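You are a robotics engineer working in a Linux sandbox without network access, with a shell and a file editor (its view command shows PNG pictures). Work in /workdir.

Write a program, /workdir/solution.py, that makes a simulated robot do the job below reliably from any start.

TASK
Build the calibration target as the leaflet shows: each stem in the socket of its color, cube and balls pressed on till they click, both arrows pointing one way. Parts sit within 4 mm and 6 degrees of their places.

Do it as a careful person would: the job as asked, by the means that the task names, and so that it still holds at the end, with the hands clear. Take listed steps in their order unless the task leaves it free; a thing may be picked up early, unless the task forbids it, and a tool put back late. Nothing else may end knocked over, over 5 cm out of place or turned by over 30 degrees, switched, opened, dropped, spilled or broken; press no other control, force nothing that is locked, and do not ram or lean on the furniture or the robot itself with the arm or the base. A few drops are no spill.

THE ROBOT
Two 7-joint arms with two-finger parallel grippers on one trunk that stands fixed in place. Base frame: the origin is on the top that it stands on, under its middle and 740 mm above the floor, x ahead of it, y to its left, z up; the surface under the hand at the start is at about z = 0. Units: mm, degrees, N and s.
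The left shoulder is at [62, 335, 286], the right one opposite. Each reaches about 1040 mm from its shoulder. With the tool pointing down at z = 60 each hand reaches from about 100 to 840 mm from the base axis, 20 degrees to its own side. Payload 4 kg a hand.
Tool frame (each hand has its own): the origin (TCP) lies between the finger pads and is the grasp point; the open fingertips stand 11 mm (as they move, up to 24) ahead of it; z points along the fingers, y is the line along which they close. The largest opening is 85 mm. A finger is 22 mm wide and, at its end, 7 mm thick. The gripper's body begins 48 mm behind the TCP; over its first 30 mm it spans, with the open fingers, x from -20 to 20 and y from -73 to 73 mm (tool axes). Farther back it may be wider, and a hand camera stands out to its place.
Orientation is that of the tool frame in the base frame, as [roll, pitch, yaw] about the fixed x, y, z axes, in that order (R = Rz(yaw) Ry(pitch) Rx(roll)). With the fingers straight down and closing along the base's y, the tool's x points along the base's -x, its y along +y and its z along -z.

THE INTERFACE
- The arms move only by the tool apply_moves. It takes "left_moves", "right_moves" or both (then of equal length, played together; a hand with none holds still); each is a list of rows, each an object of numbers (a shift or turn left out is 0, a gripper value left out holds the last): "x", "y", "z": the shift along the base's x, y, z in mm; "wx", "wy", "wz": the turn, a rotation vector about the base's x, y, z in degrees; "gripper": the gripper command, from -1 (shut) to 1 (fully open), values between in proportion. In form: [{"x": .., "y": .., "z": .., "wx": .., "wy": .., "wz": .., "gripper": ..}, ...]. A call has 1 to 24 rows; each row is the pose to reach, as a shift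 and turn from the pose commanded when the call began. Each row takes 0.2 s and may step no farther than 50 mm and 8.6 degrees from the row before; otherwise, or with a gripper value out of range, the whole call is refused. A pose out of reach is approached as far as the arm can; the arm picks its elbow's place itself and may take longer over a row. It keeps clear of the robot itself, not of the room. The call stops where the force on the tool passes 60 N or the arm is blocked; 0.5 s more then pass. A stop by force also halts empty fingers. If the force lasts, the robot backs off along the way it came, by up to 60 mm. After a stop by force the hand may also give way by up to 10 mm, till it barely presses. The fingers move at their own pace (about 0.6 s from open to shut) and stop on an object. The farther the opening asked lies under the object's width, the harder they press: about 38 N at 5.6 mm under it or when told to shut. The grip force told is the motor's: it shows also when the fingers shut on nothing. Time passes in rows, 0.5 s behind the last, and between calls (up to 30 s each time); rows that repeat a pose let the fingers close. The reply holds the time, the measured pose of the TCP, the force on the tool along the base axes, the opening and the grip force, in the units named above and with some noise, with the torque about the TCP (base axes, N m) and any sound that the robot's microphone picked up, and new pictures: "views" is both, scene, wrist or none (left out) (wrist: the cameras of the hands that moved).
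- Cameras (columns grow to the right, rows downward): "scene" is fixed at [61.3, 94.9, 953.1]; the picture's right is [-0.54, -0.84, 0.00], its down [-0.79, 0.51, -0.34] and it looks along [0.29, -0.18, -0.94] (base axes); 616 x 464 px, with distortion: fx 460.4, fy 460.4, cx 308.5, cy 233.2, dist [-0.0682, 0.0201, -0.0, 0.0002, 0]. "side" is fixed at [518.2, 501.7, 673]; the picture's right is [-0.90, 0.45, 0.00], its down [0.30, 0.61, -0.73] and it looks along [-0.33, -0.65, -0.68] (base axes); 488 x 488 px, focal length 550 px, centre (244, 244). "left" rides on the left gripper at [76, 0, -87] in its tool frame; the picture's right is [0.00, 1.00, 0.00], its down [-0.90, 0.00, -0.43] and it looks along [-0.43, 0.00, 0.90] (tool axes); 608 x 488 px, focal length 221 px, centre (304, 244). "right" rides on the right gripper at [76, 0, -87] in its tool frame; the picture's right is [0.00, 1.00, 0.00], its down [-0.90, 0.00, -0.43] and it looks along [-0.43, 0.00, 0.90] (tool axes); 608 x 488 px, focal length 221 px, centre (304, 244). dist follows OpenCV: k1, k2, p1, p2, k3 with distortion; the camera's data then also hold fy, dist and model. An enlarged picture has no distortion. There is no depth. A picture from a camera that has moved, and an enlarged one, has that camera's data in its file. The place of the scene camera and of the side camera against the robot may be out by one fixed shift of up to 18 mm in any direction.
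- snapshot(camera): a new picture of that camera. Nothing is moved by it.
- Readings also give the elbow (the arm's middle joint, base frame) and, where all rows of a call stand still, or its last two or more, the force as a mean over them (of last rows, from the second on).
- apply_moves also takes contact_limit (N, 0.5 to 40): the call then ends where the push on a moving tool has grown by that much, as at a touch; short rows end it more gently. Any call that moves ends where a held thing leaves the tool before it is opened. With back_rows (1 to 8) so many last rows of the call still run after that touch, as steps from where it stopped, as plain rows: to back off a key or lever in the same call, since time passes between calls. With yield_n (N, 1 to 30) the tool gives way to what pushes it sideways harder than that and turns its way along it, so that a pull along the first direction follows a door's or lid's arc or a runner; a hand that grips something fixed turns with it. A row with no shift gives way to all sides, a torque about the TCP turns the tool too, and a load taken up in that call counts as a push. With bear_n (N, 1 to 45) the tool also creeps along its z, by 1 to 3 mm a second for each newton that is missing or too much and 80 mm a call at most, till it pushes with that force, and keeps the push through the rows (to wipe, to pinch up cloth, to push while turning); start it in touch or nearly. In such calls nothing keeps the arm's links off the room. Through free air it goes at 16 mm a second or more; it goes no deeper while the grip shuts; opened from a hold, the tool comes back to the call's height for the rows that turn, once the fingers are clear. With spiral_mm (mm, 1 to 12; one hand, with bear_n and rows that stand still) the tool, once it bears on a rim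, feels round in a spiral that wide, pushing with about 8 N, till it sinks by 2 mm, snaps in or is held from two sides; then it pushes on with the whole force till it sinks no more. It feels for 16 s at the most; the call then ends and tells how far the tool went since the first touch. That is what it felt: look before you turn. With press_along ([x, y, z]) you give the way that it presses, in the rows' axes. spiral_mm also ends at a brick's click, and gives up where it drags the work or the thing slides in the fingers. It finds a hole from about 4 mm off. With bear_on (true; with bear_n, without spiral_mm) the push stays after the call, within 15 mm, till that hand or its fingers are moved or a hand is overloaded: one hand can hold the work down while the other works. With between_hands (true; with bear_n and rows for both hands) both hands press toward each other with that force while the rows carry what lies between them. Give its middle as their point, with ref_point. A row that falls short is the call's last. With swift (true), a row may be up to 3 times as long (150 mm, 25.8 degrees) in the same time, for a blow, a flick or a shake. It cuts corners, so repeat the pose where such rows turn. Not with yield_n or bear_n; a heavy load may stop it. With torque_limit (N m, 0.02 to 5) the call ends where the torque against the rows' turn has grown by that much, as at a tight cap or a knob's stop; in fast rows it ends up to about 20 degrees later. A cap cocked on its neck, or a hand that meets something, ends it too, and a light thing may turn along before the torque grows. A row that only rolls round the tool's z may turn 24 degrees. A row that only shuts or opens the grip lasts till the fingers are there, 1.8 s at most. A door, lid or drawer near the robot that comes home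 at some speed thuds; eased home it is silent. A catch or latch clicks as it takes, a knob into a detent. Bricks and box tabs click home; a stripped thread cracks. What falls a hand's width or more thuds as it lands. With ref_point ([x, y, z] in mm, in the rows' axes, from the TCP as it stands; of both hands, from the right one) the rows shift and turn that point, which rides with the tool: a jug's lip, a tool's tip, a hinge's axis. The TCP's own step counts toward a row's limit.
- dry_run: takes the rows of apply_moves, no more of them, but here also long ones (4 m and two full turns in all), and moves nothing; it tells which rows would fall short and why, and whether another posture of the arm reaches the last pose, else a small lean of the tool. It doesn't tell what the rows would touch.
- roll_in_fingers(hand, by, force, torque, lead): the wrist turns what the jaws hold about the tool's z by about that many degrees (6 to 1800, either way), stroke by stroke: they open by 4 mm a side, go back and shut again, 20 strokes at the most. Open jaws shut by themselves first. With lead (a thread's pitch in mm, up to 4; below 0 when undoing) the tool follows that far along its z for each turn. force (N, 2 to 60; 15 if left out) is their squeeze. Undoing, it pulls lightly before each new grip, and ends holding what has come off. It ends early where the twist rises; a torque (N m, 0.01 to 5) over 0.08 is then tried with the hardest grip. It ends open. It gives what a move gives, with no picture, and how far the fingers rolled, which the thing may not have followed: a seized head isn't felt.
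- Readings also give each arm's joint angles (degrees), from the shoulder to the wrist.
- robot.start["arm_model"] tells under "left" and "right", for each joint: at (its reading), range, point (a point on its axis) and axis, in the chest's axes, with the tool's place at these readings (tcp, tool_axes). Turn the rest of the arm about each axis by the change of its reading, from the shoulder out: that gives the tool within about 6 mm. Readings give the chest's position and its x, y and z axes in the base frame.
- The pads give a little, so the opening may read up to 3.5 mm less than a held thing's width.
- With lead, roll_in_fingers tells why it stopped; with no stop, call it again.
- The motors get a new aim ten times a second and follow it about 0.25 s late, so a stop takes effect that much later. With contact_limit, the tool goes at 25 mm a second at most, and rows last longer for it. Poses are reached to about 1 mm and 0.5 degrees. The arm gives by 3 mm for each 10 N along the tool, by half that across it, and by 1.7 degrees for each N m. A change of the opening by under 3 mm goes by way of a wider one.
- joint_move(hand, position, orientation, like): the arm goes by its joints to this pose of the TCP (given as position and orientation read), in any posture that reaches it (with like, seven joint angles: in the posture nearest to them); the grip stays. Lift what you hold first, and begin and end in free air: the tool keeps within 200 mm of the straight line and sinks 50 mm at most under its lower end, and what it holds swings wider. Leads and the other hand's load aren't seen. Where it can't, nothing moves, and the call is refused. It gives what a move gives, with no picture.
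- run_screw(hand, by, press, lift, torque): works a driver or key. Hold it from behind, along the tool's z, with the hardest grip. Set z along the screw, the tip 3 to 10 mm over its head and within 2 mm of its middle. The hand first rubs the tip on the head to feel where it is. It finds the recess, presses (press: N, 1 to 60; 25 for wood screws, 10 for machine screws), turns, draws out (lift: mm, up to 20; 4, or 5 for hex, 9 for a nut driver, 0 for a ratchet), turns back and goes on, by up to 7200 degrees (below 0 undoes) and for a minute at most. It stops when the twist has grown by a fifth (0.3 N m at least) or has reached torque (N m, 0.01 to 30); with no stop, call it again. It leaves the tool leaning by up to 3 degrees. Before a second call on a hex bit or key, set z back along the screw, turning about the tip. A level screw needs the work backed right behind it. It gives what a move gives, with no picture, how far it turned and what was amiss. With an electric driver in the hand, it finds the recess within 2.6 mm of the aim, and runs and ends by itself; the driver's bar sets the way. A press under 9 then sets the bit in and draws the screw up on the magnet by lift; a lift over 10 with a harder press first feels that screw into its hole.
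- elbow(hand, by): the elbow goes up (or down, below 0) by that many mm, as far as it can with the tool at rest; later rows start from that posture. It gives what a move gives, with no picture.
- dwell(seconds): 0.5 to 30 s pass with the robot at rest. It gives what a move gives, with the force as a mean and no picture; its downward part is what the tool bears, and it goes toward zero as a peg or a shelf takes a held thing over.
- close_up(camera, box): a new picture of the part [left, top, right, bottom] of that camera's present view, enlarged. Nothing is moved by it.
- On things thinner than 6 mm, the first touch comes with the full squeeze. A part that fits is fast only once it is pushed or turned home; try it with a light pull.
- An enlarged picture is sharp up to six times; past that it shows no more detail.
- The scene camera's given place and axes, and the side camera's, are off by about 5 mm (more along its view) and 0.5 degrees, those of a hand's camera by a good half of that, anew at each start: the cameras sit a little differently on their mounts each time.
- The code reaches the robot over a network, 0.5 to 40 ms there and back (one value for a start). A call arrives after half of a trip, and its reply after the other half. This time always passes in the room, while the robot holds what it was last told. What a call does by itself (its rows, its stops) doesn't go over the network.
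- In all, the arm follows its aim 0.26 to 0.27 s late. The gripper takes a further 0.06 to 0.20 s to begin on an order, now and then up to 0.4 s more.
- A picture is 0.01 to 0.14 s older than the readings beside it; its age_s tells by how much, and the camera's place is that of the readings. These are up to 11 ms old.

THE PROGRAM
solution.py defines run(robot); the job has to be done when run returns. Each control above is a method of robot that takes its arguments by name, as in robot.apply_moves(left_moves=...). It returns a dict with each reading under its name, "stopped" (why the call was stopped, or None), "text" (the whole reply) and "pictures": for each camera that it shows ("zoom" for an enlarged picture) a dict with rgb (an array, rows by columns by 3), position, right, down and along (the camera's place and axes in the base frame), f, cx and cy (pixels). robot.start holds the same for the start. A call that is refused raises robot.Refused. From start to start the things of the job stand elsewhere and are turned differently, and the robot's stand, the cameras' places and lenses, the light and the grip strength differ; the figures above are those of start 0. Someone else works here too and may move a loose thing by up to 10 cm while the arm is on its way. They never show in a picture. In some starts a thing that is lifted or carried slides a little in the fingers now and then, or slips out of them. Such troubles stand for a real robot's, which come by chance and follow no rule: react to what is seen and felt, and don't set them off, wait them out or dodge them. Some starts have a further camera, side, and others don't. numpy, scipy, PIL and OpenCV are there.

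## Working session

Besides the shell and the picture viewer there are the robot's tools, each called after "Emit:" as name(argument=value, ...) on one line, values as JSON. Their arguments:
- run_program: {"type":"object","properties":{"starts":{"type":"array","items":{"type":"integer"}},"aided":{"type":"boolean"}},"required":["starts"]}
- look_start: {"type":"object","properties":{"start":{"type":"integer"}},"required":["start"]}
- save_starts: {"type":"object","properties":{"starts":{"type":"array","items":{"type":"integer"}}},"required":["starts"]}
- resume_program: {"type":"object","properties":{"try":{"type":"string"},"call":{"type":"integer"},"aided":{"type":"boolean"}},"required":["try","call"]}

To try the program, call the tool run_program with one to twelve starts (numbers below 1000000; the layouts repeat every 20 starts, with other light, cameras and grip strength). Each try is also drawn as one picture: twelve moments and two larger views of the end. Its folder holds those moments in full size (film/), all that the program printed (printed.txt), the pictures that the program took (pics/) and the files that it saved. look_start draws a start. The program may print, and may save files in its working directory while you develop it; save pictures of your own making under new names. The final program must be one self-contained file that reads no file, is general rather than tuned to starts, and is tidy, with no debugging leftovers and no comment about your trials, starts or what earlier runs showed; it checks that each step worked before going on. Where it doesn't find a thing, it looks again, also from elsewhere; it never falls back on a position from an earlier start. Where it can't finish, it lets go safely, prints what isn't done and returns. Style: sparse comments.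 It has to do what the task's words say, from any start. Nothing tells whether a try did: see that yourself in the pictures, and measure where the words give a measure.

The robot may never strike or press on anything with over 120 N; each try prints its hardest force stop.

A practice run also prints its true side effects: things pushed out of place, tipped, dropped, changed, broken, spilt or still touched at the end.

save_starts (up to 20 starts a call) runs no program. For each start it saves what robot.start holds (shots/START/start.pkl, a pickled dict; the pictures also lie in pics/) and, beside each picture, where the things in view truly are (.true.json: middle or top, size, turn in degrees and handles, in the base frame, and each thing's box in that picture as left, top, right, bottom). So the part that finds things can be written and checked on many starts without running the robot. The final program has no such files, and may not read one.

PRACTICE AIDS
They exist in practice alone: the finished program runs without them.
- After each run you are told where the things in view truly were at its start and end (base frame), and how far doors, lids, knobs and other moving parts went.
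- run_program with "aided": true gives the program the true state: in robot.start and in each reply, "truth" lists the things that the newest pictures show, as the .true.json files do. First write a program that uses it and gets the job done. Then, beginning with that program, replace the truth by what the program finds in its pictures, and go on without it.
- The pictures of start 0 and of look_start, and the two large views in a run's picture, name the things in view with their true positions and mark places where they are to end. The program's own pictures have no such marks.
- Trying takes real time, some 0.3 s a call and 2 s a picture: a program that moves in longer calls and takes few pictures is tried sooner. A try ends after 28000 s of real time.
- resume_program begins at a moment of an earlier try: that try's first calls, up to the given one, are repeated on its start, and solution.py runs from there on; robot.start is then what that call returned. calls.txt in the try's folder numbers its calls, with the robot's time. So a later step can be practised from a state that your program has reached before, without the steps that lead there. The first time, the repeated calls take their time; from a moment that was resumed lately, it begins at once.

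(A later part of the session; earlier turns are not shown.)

```bash
cd /workdir/dev; grep -H '\] align' ../runs/02[089]_start*/log.txt | awk '{s=$NF; gsub(/[][]/,"",s); if (s+0<0.4) print}' | cut -c9-170; echo; grep -B3 -A3 'press False' ../runs/028_start130/log.txt ../runs/028_start108/log.txt | cut -c9-200; grep -B6 -A8 'lie right' ../runs/028_start186/log.txt | cut -c1-200
```

```text
020_start40/log.txt:  [154] align (341.5 -21.2 102.9 y108.3 l0.3) change [-0.1  0.4 -0.  -0.1  0.1 -0. ] sup [0.38]
020_start40/log.txt:  [224] align (307.3 -153.5 61.2 y93.5 l0.1) change [-0.1  0.4 -0.   0.1 -0.   0. ] sup [0.35]
020_start41/log.txt:  [180] align (386.3 -16.6 81.7 y90.7 l0.2) change [ 0.1 -0.1 -0.   0.  -0.   0. ] sup [0.29]
020_start41/log.txt:  [212] align (270.3 -24.0 62.3 y60.8 l0.1) change [-0.1  0.  -0.   0.1  0.   0. ] sup [0.35]
020_start42/log.txt:  [221] align (298.6 92.3 62.4 y-76.1 l0.3) change [ 0.2  0.1 -0.  -0.   0.1 -0. ] sup [0.32]
020_start43/log.txt:  [153] align (141.1 42.8 102.3 y72.0 l12.2) change [ 0.1 -0.6  0.  -0.1  0.   0. ] sup [0.36]
020_start43/log.txt:  [218] align (252.3 -36.9 62.8 y41.4 l0.2) change [-0.3 -0.1 -0.  -0.  -0.2 -0. ] sup [0.36]
020_start44/log.txt:  [179] align (198.2 -129.4 85.9 y83.0 l0.3) change [ 0.2  0.6  3.9 -0.1 -0.1  0. ] sup [0.36]
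020_start45/log.txt:  [188] align (350.6 -123.1 61.6 y71.8 l0.3) change [-0.1  0.  -0.1  0.1 -0.1  0. ] sup [0.37]
020_start47/log.txt:  [158] align (325.3 -51.4 102.3 y72.8 l11.5) change [ 0.  -0.3  0.  -0.1 -0.1 -0. ] sup [0.32]
020_start47/log.txt:  [164] align (325.1 -51.4 102.5 y72.8 l11.8) change [-0.2 -0.1  0.   0.2 -0.3 -0. ] sup [0.31]
020_start47/log.txt:  [193] align (291.5 28.4 82.1 y73.2 l0.3) change [-0.5 -0.1 -0.   0.1 -0.  -0. ] sup [0.34]
020_start48/log.txt:  [132] align (213.5 -3.0 121.2 y87.0 l0.2) change [-0.2  0.3 -0.   0.1  0.  -0. ] sup [0.36]
020_start48/log.txt:  [213] align (133.7 107.9 84.6 y86.9 l0.1) change [ 0.1  0.   1.9  0.1  0.  -0. ] sup [0.3]
020_start48/log.txt:  [246] align (245.8 78.3 62.8 y42.0 l13.6) change [ 0.2 -0.1  1.   1.  -1.1 -0. ] sup [0.31]
020_start49/log.txt:  [110] align (391.9 -4.6 121.6 y-83.5 l0.2) change [-0.3  0.1 -0.   0.  -0.   0. ] sup [0.39]
020_start49/log.txt:  [203] align (313.2 35.8 61.5 y-53.6 l0.2) change [-0.1  0.2  0.  -0.1 -0.1  0. ] sup [0.35]
028_start108/log.txt:  [121] align (213.6 -3.2 121.6 y87.3 l0.1) change [-0.3 -0.   0.   0.   0.1 -0. ] sup [0.36]
028_start108/log.txt:  [200] align (133.9 108.2 81.6 y87.4 l0.1) change [ 0.3 -0.1 -0.   0.1  0.1  0. ] sup [0.29]
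028_start108/log.txt:  [232] align (245.2 78.0 62.4 y42.2 l12.2) change [-0.2 -0.5  0.   0.1  0.  -0. ] sup [0.34]
028_start108/log.txt:  [240] align (245.3 78.0 62.2 y42.2 l12.2) change [ 0.  -0.  -0.2  0.   0.   0. ] sup [0.27]
028_start119/log.txt:  [176] align (214.4 -34.9 80.7 y-4.3 l0.2) change [-0.1 -0.2 -0.   0.  -0.1 -0. ] sup [0.32]
028_start119/log.txt:  [206] align (298.4 45.4 61.5 y-4.9 l0.1) change [ 0.1 -0.6 -0.  -0.  -0.   0. ] sup [0.33]
028_start124/log.txt:  [176] align (198.4 -129.0 81.0 y98.2 l0.3) change [-0.1  0.3 -0.1  0.2  0.   0. ] sup [0.35]
028_start130/log.txt:  [165] align (146.2 -124.4 123.1 y84.6 l0.2) change [ 0.1 -0.3  1.3  0.  -0.1  0. ] sup [0.39]
028_start130/log.txt:  [231] align (261.5 -50.3 82.2 y-95.5 l0.0) change [-0.  -0.1 -0.  -0.  -0.1 -0. ] sup [0.34]
028_start137/log.txt:  [232] align (142.3 -92.1 62.2 y-68.0 l0.1) change [-0.1  0.3 -0.  -0.  -0.1  0. ] sup [0.37]
028_start143/log.txt:  [147] align (141.1 43.2 102.1 y72.0 l12.1) change [ 0.1 -0.3  0.  -0.   0.1  0. ] sup [0.36]
028_start143/log.txt:  [208] align (252.0 -36.5 61.5 y102.2 l0.1) change [ 0.  -0.3 -0.   0.1  0.   0. ] sup [0.34]
028_start154/log.txt:  [370] align (412.7 -117.1 120.0 y75.5 l45.2) change [-0.5  0.4 -0.2 -0.1 -0.  -0. ] sup [0.32]
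028_start154/log.txt:  [434] align (336.6 -205.7 81.7 y75.0 l0.1) change [-0.1 -0.  -0.2  0.1 -0.  -0. ] sup [0.36]
028_start178/log.txt:  [104] align (270.8 -166.1 122.2 y6.4 l0.2) change [-0.8 -0.  -0.1  0.  -0.1 -0. ] sup [0.38]
028_start178/log.txt:  [165] align (234.5 -34.2 82.3 y-68.2 l0.3) change [-0.1 -0.1 -0.1 -0.1 -0.   0. ] sup [0.34]
028_start178/log.txt:  [197] align (329.2 -100.8 62.2 y-68.1 l0.2) change [-0.1 -0.   0.  -0.1  0.   0. ] sup [0.37]
028_start186/log.txt:  [107] align (234.3 -100.4 121.9 y15.0 l0.0) change [-0.1  0.1 -0.  -0.1 -0.1 -0. ] sup [0.39]
028_start186/log.txt:  [139] align (228.7 -4.4 101.9 y15.3 l0.2) change [-0.3 -0.1 -0.1 -0.  -0.   0. ] sup [0.31]
028_start186/log.txt:  [165] align (315.0 10.7 80.2 y15.2 l0.2) change [ 0.1 -0.1 -0.1  0.1 -0.   0. ] sup [0.29]
028_start186/log.txt:  [210] align (321.6 -105.4 62.1 y45.0 l0.4) change [-0.3  0.  -0.   0.1  0.  -0. ] sup [0.37]
028_start218/log.txt:  [167] align (234.5 -34.3 81.4 y-68.3 l0.1) change [-0.4  0.1 -0.  -0.1 -0.1  0. ] sup [0.33]
028_start218/log.txt:  [206] align (329.5 -100.7 62.3 y96.5 l0.4) change [ 0.2  0.2 -0.   0.   0.1 -0. ] sup [0.37]
028_start46/log.txt:  [103] align (233.3 -100.2 121.5 y16.1 l0.2) change [-0.5  0.2 -0.2  0.1 -0.   0. ] sup [0.36]
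028_start46/log.txt:  [134] align (229.0 -4.3 102.7 y16.3 l0.2) change [-0.4 -0.2 -0.   0.  -0.   0. ] sup [0.32]
028_start46/log.txt:  [164] align (314.8 10.6 82.6 y15.8 l0.3) change [-0.1  0.1 -0.1  0.2 -0.   0. ] sup [0.29]
028_start46/log.txt:  [191] align (322.3 -105.5 61.4 y-14.3 l0.3) change [-0.2  0.3  0.   0.1  0.   0. ] sup [0.34]
029_start21/log.txt:  [680] align (366.1 -12.6 82.3 y-13.1 l40.7) change [ 0.4 -0.   1.6  1.   4.3  0. ] sup [0.22]
029_start21/log.txt:  [688] align (365.7 -12.6 82.7 y-13.1 l40.8) change [-0.4  0.  -0.  -0.  -0.1  0. ] sup [0.18]
029_start21/log.txt:  [695] align (366.3 -12.6 80.5 y-13.0 l46.8) change [ 0.6 -0.  -2.1 -1.5 -5.9  0. ] sup [0.2]
029_start21/log.txt:  [738] align (270.4 -24.1 62.2 y45.6 l0.4) change [ 0.3 -0.2 -0.  -0.  -0.1 -0. ] sup [0.33]
029_start21/log.txt:  [744] align (270.0 -24.5 61.5 y45.6 l0.2) change [-0.4 -0.4 -0.7  0.1 -0.2 -0. ] sup [0.3]
029_start22/log.txt:  [328] align (253.4 40.0 120.5 y-106.2 l45.1) change [-0.4  0.5  0.1 -0.1 -0.3  0. ] sup [0.28]
029_start22/log.txt:  [394] align (164.3 65.0 131.9 y-76.0 l4.4) change [ 0.2 -1.3 -0.1  0.1 -0.1  0. ] sup [0.39]
029_start22/log.txt:  [479] align (178.7 80.9 94.4 y-135.6 l61.9) change [ 0.5 -0.6 -0.1  0.1  0.2  0. ] sup [0.18]
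029_start23/log.txt:  [154] align (141.1 42.6 103.0 y71.4 l12.7) change [-0.1 -0.4 -1.1  1.7 -0.5  0. ] sup [0.38]
029_start23/log.txt:  [249] align (252.2 -37.2 61.8 y101.7 l0.1) change [ 0.3  0.2  0.   0.1 -0.   0. ] sup [0.35]
029_start24/log.txt:  [186] align (198.2 -129.4 82.7 y83.2 l0.2) change [-0.2 -0.4 -0.   0.1  0.  -0. ] sup [0.36]
029_start24/log.txt:  [405] align (282.2 -102.8 151.3 y83.2 l13.1) change [ 0.3 -3.3 10.6  8.9 -1.2  0. ] sup [0.0]
029_start26/log.txt:  [220] align (233.9 -100.1 122.4 y15.6 l0.5) change [-0.4  0.5 -0.1  0.1  0.   0. ] sup [0.36]
029_start26/log.txt:  [397] align (319.5 30.6 80.6 y-104.3 l45.2) change [ 0.2 -0.6 -0.  -0.   0.   0. ] sup [0.33]
029_start26/log.txt:  [435] align (321.8 -105.3 61.6 y91.0 l0.1) change [-0.2 -0.1 -0.   0.1  0.   0. ] sup [0.36]
029_start26/log.txt:  [652] align (216.9 -95.5 169.0 y-15.7 l51.9) change [-2.4  1.1 10.1 -2.  -7.4  0. ] sup [0.14]
029_start26/log.txt:  [657] align (216.6 -96.1 170.2 y-15.7 l52.0) change [-0.3 -0.7 -0.1 -0.  -0.1 -0. ] sup [0.38]
029_start26/log.txt:  [661] align (216.6 -95.8 170.2 y-15.7 l52.0) change [ 0.   0.3 -0.1 -0.  -0.  -0. ] sup [0.35]
029_start26/log.txt:  [668] align (217.0 -96.2 166.7 y-15.7 l53.5) change [ 0.3 -0.4 -3.5 -0.4 -1.4 -0. ] sup [0.34]
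029_start28/log.txt:  [288] align (133.8 107.6 82.0 y87.8 l0.3) change [ 0.1 -0.2 -0.   0.1 -0.   0. ] sup [0.3]
029_start28/log.txt:  [320] align (245.2 77.6 60.5 y42.4 l12.1) change [ 0.  -0.4  0.   0.  -0.  -0. ] sup [0.34]
029_start29/log.txt:  [112] align (392.0 -4.2 125.2 y-83.0 l0.1) change [ 0.   0.4 -0.2 -0.   0.1 -0. ] sup [0.38]
029_start29/log.txt:  [212] align (277.2 -76.5 99.0 y-37.2 l5.0) change [-0.1  0.3  0.  -0.1 -0.2 -0. ] sup [0.32]
029_start29/log.txt:  [239] align (313.8 34.9 62.4 y-52.9 l0.2) change [ 0.2 -0.9 -0.  -0.1 -0.  -0. ] sup [0.34]
029_start31/log.txt:  [705] align (390.8 87.7 120.9 y76.1 l44.9) change [-0.1  0.7  0.5 -0.   0.1 -0. ] sup [0.29]
029_start31/log.txt:  [751] align (399.7 11.4 122.8 y-149.5 l0.1) change [ 0.4  0.3 19.9  0.2 -0.  -0. ] sup [0.27]
029_start33/log.txt:  [140] align (282.3 -41.1 139.0 y-99.7 l9.0) change [-0.4 -3.2 16.4  9.1 -1.5  0. ] sup [0.33]
029_start33/log.txt:  [145] align (282.1 -41.0 145.0 y-99.8 l8.9) change [ 0.2 -0.   6.  -0.1  0.   0. ] sup [0.37]
029_start33/log.txt:  [379] align (249.3 -129.7 99.7 y-10.6 l56.9) change [-0.2 -0.1 -0.1 -0.1 -0.   0. ] sup [0.21]
029_start33/log.txt:  [416] align (183.6 -132.9 85.6 y-70.1 l0.5) change [ 0.3  0.6  4.1 -0.  -0.2  0. ] sup [0.36]
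029_start36/log.txt:  [153] align (312.3 -30.2 102.9 y-70.0 l0.2) change [-0.   0.2 -0.  -0.1  0.1 -0. ] sup [0.32]
029_start36/log.txt:  [159] align (312.7 -31.0 125.8 y-69.7 l1.3) change [ 0.1 -0.8 22.9  1.4  0.3  0. ] sup [0.27]
029_start36/log.txt:  [164] align (312.2 -29.6 124.9 y-69.7 l1.9) change [-0.5  1.3 -0.9 -2.9 -1.3 -0. ] sup [0.32]
029_start37/log.txt:  [129] align (226.1 -64.2 121.2 y7.7 l0.1) change [-0.  -0.1 -0.1 -0.   0.  -0. ] sup [0.35]
029_start37/log.txt:  [227] align (142.2 -90.6 61.6 y-68.0 l0.3) change [ 0.4  0.2 -0.  -0.1 -0.1 -0. ] sup [0.38]
029_start37/log.txt:  [300] align (192.3 -193.2 125.0 y-112.5 l19.7) change [-0.5 -1.2 -0.1 -0.   0.  -0. ] sup [0.38]
029_start37/log.txt:  [306] align (193.0 -192.2 125.2 y-112.5 l19.7) change [ 0.7  1.  -0.1 -0.   0.   0. ] sup [0.18]
029_start39/log.txt:  [204] align (350.8 -25.1 119.5 y-94.4 l0.4) change [-0.1  0.2 -0.1 -0.1  0.1  0. ] sup [0.39]
029_start39/log.txt:  [483] align (298.1 45.0 62.8 y-79.4 l0.5) change [ 0.1 -0.  -0.  -0.1 -0.1 -0. ] sup [0.32]

028_start130/log.txt-  [266] held moved [-0. -0. -0.] [-0.1 -0.1  0. ] sup [0.73, 0.73, 0.72, 0.6, 0.44] TRUE (array([-0. ,  0.2,  0. ]), 0)
028_start130/log.txt-  [266] align (226.2 -162.0 62.4 y-95.3 l0.2) change [-0.  -0.3 -0.  -0.1 -0.1 -0. ] sup [0.53]
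028_start130/log.txt-  [273] left (226.7 -161.8 77.2 y-95.0 l0.2) F [0.5 0.8 1.3] w 12.1 ['TOUCH']
028_start130/log.txt:  [273] press False [ 0.5  0.2 14.8  0.   0.   0.3]
028_start130/log.txt-  [274] held moved [0.5 0.  0.1] [-0.  -0.2 -0. ] sup [0.77, 0.66, 0.77, 0.74, 0.56] TRUE (array([0.6, 0.1, 0.6]), 0)
028_start130/log.txt-  [274] align (226.3 -161.1 61.8 y-95.3 l0.0) change [ 0.2  0.9 -0.7 -0.2 -0.  -0. ] sup [0.44]
028_start130/log.txt-  [279] left (226.7 -161.5 62.5 y-95.5 l0.2) F [0.3 1.  1. ] w 12.1 ['TOUCH']

028_start130/log.txt-  [364] held moved [ 0. -0. -0.] [-0.  0.  0.] sup [0.93, 0.61, 0.94, 0.93, 0.59] TRUE (array([ 0.2, -0.4, -0.5]), 0)
028_start130/log.txt-  [364] align (175.9 -33.6 138.9 y-95.0 l0.2) change [-0.  -0.3 -0.   0.  -0.   0. ] sup [0.88]
028_start130/log.txt-  [368] left (176.1 -34.4 146.8 y-95.0 l0.2) F [ 0.5 -1.   1. ] w 23.5 ['TOUCH']
028_start130/log.txt:  [368] press False [ 0.2 -0.8  7.9 -0.2 -0.4 -0. ]
028_start130/log.txt-  [369] held moved [-0.2  0.  -0.1] [-0.  0.  0.] sup [0.96, 0.88, 0.66, 0.96, 0.61] TRUE (array([ 0.6, -0.4, -0.5]), 0)
028_start130/log.txt-  [369] align (175.9 -33.6 139.2 y-95.0 l0.2) change [ 0.   0.1 -0.1  0.  -0.  -0. ] sup [0.72]
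028_start130/log.txt-  [374] left (176.1 -34.6 146.7 y-95.0 l0.3) F [ 0.4  0.4 -0.6] w 23.5 ['TOUCH']
028_start130/log.txt:  [374] press False [ 0.2 -1.   7.5  0.   0.1 -0. ]
028_start130/log.txt-  [375] held moved [ 0.1 -0.  -0. ] [0. 0. 0.] sup [0.93, 0.93, 0.87, 0.64, 0.97] TRUE (array([ 1.2, -0.4, -0.1]), 0)
028_start130/log.txt-  [375] align (175.9 -33.5 139.2 y-95.0 l0.2) change [-0.1  0.1 -0.1  0.  -0.   0. ] sup [0.74]
028_start130/log.txt-  [380] left (175.7 -33.1 139.1 y-95.0 l0.2) F [ 0.3 -0.7  0.8] w 23.5 ['heard: snap', 'TOUCH']

028_start108/log.txt-  [159] held moved [-0.  -0.1  0. ] [ 0.1 -0.  -0. ] sup [0.6, 0.56, 0.57, 0.48, 0.59] TRUE (array([ 0.1, -0.4,  0.2]), 0)
028_start108/log.txt-  [159] align (121.6 21.3 101.1 y-32.6 l11.7) change [ 0.2  0.5  0.  -0.1  0.  -0. ] sup [0.48]
028_start108/log.txt-  [166] left (122.8 21.8 117.3 y-32.3 l11.6) F [-0.9 -0.1  0.9] w 12.1 ['TOUCH']
028_start108/log.txt:  [166] press False [ 1.2  0.5 16.2 -0.1 -0.1  0.3]
028_start108/log.txt-  [166] held moved [-0.7  0.   0. ] [ 0.   0.1 -0. ] sup [0.67, 0.7, 0.59, 0.6, 0.67] TRUE (array([ 0.2,  0.2, -0.4]), 0)
028_start108/log.txt-  [166] align (122.2 21.0 101.7 y-32.6 l11.9) change [ 0.6 -0.3 -0.1  0.   0.1 -0. ] sup [0.47]
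028_start108/log.txt-  [172] left (121.8 20.5 101.3 y-32.9 l12.0) F [-2.3  1.8  1.3] w 12.1 ['TOUCH']

028_start108/log.txt-  [232] held moved [-0.  -0.2  0. ] [-0.1 -0.  -0. ] sup [0.62, 0.62, 0.51, 0.55, 0.49] TRUE (array([0.3, 0.1, 0.3]), 0)
028_start108/log.txt-  [232] align (245.2 78.0 62.4 y42.2 l12.2) change [-0.2 -0.5  0.   0.1  0.  -0. ] sup [0.34]
028_start108/log.txt-  [239] right (245.1 78.6 77.7 y42.2 l12.2) F [ 0.4 -0.3 -0.9] w 11.9 ['TOUCH']
028_start108/log.txt:  [239] press False [-0.1  0.6 15.3  0.   0.  -0. ]
028_start108/log.txt-  [240] held moved [ 0.1 -0.1  0. ] [-0.  0. -0.] sup [0.68, 0.58, 0.68, 0.61, 0.58] TRUE (array([ 0.1,  0.2, -0.2]), 0)
028_start108/log.txt-  [240] align (245.3 78.0 62.2 y42.2 l12.2) change [ 0.  -0.  -0.2  0.   0.   0. ] sup [0.27]
028_start108/log.txt-  [245] right (245.5 77.6 62.3 y42.2 l12.2) F [ 0.2  0.6 -0.1] w 11.9 ['TOUCH']
  [172] press True [-0.1  0.3  0.2 -0.2 -0.   0.2]
  [174] seated True 0.91 [ 0.   0.1  0.2 -0.   0.1  0. ]
[174] yellow stem: in place
  [174] plan red stem right (222.5 210.0 52.0 y15.0 l0.0) height 145 2 goal (321.0 -105.1 16.0 y0.2 l0.0)
  [179] inspect (218.7 213.7 6.0 y0.0 l0.1) sup [0.65, 0.74, 0.93, 0.93, 0.56, 0.79] TRUE (array([ 0.3,  0.3, -0. ]), 0)
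  [179] plan red stem right (218.7 213.6 52.0 y15.0 l0.0) height 117 1 goal (321.0 -105.1 16.0 y0.2 l0.0)
[188] red stem: it does not lie right between the fingers
  [191] plan red stem right (218.7 213.6 52.0 y45.0 l0.0) height 117 1 goal (321.0 -105.1 16.0 y-29.8 l0.0)
  [194] inspect (218.3 215.0 6.0 y0.0 l0.0) sup [0.93, 0.65, 0.9, 0.9, 0.52, 0.54] TRUE (array([ 0.7,  0. , -0. ]), 0)
  [194] plan red stem right (218.3 215.0 52.0 y45.0 l0.0) height 117 1 goal (321.0 -105.1 16.0 y0.2 l0.0)
  [204] held moved [-0.   0.1 -0. ] [-0.1 -0.   0. ] sup [0.7, 0.7, 0.61, 0.56, 0.35] TRUE (array([ 0.1,  0.9, -0.2]), 0)
  [204] fetched [-0.2 -0.   0.   0.2  0.1 -0. ] sup [0.61, 0.56, 0.35] w 12.4 TRUE (array([ 0.9,  0.2, 26. ]), 0)
  [208] base (281.5 -49.4 0.0 y0.2 l0.0) True sup [0.77]
  [210] held moved [-0.  0. -0.] [-0.1 -0.  -0. ] sup [0.62, 0.62, 0.52, 0.48, 0.54] TRUE (array([ 0.5,  0.6, -0.3]), 0)
  [210] align (321.6 -105.4 62.1 y45.0 l0.4) change [-0.3  0.  -0.   0.1  0.  -0. ] sup [0.37]
```

```bash
cd /workdir/dev; awk -F'[][]' '$2>=1330 && $2<=1700' ../runs/029_start21/log.txt | grep -E 'assign|survey' | cut -c1-170; head -5 ../runs/029_start21/calls.txt; grep -n -E ' 13(3[0-9]|4[0-9])\.' ../runs/029_start21/calls.txt | head -20; cat replay.py | head -60; cat hs.py; ls sets
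```

```text
  [1381] assign ball on the blue stem [275. -70.]  TRUE ([136.0, -590.0, 16.0], 0)
  [1381] survey base (326.0 16.5 0.0 y-89.4 l0.0) bal(275 -70 0 y0 l0)
  [1432] assign ball on the blue stem [185. -70.]  TRUE ([136.0, -590.0, 16.0], 0)
  [1432] survey base (326.0 16.5 0.0 y-89.4 l0.0) bal(185 -70 0 y0 l0)
  [1489] assign ball on the blue stem [327.5 -45. ] ? TRUE ([136.0, -590.0, 16.0], 0)
  [1489] survey base (326.0 16.5 0.0 y-89.4 l0.0) bal?(327.5 -45 0 y0 l0)
  [1539] assign ball on the blue stem [400.   17.5] ? TRUE ([136.0, -590.0, 16.0], 0)
  [1539] survey base (326.0 16.5 0.0 y-89.4 l0.0) bal?(400 17.5 0 y0 l0)
  [1582] assign ball on the blue stem [327.5 -45. ] ? TRUE ([136.0, -590.0, 16.0], 0)
  [1582] survey base (326.0 16.5 0.0 y-89.4 l0.0) bal?(327.5 -45 0 y0 l0)
  [1634] assign ball on the blue stem [232.5 335. ]  TRUE ([136.0, -590.0, 16.0], 0)
  [1634] survey base (326.0 16.5 0.0 y-89.4 l0.0) bal(232.5 335 0 y0 l0)
  [1673] assign ball on the blue stem [277.5 -67.5]  TRUE ([136.0, -590.0, 16.0], 0)
  [1673] survey base (326.0 16.5 0.0 y-89.4 l0.0) bal(277.5 -67.5 0 y0 l0)
1 1.6 s apply_moves
2 6.3 s joint_move
3 7.4 s apply_moves
4 10.4 s joint_move
5 10.5 s snapshot
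1056:1056 1332.3 s apply_moves
1057:1057 1333.5 s apply_moves
1058:1058 1335.0 s apply_moves
1059:1059 1335.0 s close_up
1060:1060 1335.9 s dry_run
1061:1061 1336.0 s dry_run
1062:1062 1337.1 s apply_moves
1063:1063 1340.7 s apply_moves
1064:1064 1342.2 s apply_moves
1065:1065 1342.2 s snapshot
1066:1066 1343.5 s apply_moves
1067:1067 1345.2 s apply_moves
1068:1068 1345.3 s dry_run
1069:1069 1346.0 s apply_moves
1070:1070 1348.6 s apply_moves
1071:1071 1349.3 s apply_moves
"""replay(run): runs the run's own solution.py on its recorded replies; FITS lists (time, views, outline, result pose, support, caller)."""
import pickle,glob,types,io,contextlib,sys,os,numpy as np
from PIL import Image
class End(BaseException): pass
def records(run):
    d=glob.glob(f'/workdir/runs/{run:03d}_*')[0] if isinstance(run,int) else run
    f=open(d+'/rec.pkl','rb'); out=[]
    while True:
        try: out.append(pickle.load(f))
        except EOFError: break
    nums=sorted({os.path.basename(p).split('_')[0] for p in glob.glob(d+'/pics/*.png')},key=int); k=0
    for n,kw,r in out:
        if isinstance(r,dict) and r.get('pictures'):
            for c,p in r['pictures'].items(): p['file']=f'{d}/pics/{nums[k]}_{c}.png' if k<len(nums) else None
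            k+=1
    return d,out
def load(r):
    if not r.get('pictures'): return r
    return dict(r,pictures={c:dict(p,rgb=np.array(Image.open(p['file']).convert('RGB'))) for c,p in r['pictures'].items()})
class Fake:
    class Refused(Exception): pass
    def __init__(s,recs,until): s.recs=recs; s.i=0; s.start=load(recs[0][2]); s.until=until; s.time=0
    def __getattr__(s,name):
        def f(**kw):
            s.i+=1
            if s.i>=len(s.recs) or s.time>s.until: raise End
            n,k,r=s.recs[s.i]
            if n!=name: print('DIVERGED',s.i,n,name,file=sys.stderr); raise End
            if isinstance(r,str): raise s.Refused(r)
            s.time=r.get('time',s.time); return load(r)
        return f
def replay(run,until=1e9,src=None,quiet=True):
    d,recs=records(run); text=open(src or d+'/solution.py').read().split('import pickle as _pk')[0]
    m=types.ModuleType('m'); exec(compile(text,'solution','exec'),m.__dict__)
    R=Fake(recs,until); m.FITS=[]; m.VIEWS=[]; loc=m.locate; vi=m.View.__init__
    def locate(views,outline,guess,*a,**k):
        r=loc(views,outline,guess,*a,**k)
        m.FITS.append(types.SimpleNamespace(t=R.time,call=R.i,view=views[0],outline=outline,guess=guess,pose=r[0],sup=r[1],by=sys._getframe(1).f_code.co_name,args=a)); return r
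    def init(s,pic,*a,**k):
        vi(s,pic,*a,**k)
        if not any(pic is p for p in R.start['pictures'].values()): s.t=R.time; s.file=pic.get('file'); m.VIEWS.append(s)
    m.locate=locate; m.View.__init__=init; m.job=m.Job(R); m.R=R
    with contextlib.redirect_stdout(io.StringIO()) if quiet else contextlib.nullcontext():
        try: m.job.run()
        except End: pass
    return m
import pickle,glob,numpy as np,sol
from PIL import Image
from viz import *
def sets(kind=None,runs='*'):
    for f in sorted(glob.glob(f'/workdir/dev/sets/{runs}.pkl')):
        for e in pickle.load(open(f,'rb')):
            if kind in (None,e['kind']): yield e
def views(e): return [sol.View(dict(p,rgb=np.array(Image.open(p['file']).convert('RGB'))),f.copy()) for p,f in e['views'] if '/000_' not in p['file']]
def tname(n): return 'marker ball' if n.startswith('ball') else 'code cube' if n=='cube' else n
def mkparts():
    stems=[sol.Stem(c) for c in sol.STEM_LENGTH]; return {p.name:p for p in [sol.Cube(),*stems,*map(sol.Ball,reversed(stems))]}
def part_of(e):
    p=mkparts()[e['part']]
    for n,T,done,doubt in e['state']['parts']:
        if n==p.name: p.pose,p.doubtful=T,doubt
    return p
def true_near(e,c):
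    ts=[t for t in e['truth'] if t['name']==tname(e['part'])]
    return min(ts,key=lambda t:np.hypot(*(np.array(t['centre'])-c)[:2]),default=None)
019_start20.pkl
019_start25.pkl
019_start27.pkl
019_start30.pkl
019_start32.pkl
019_start34.pkl
019_start35.pkl
019_start38.pkl
028_start154.pkl
028_start218.pkl
028_start46.pkl
first.dat
hues.npy
stats.npy
```

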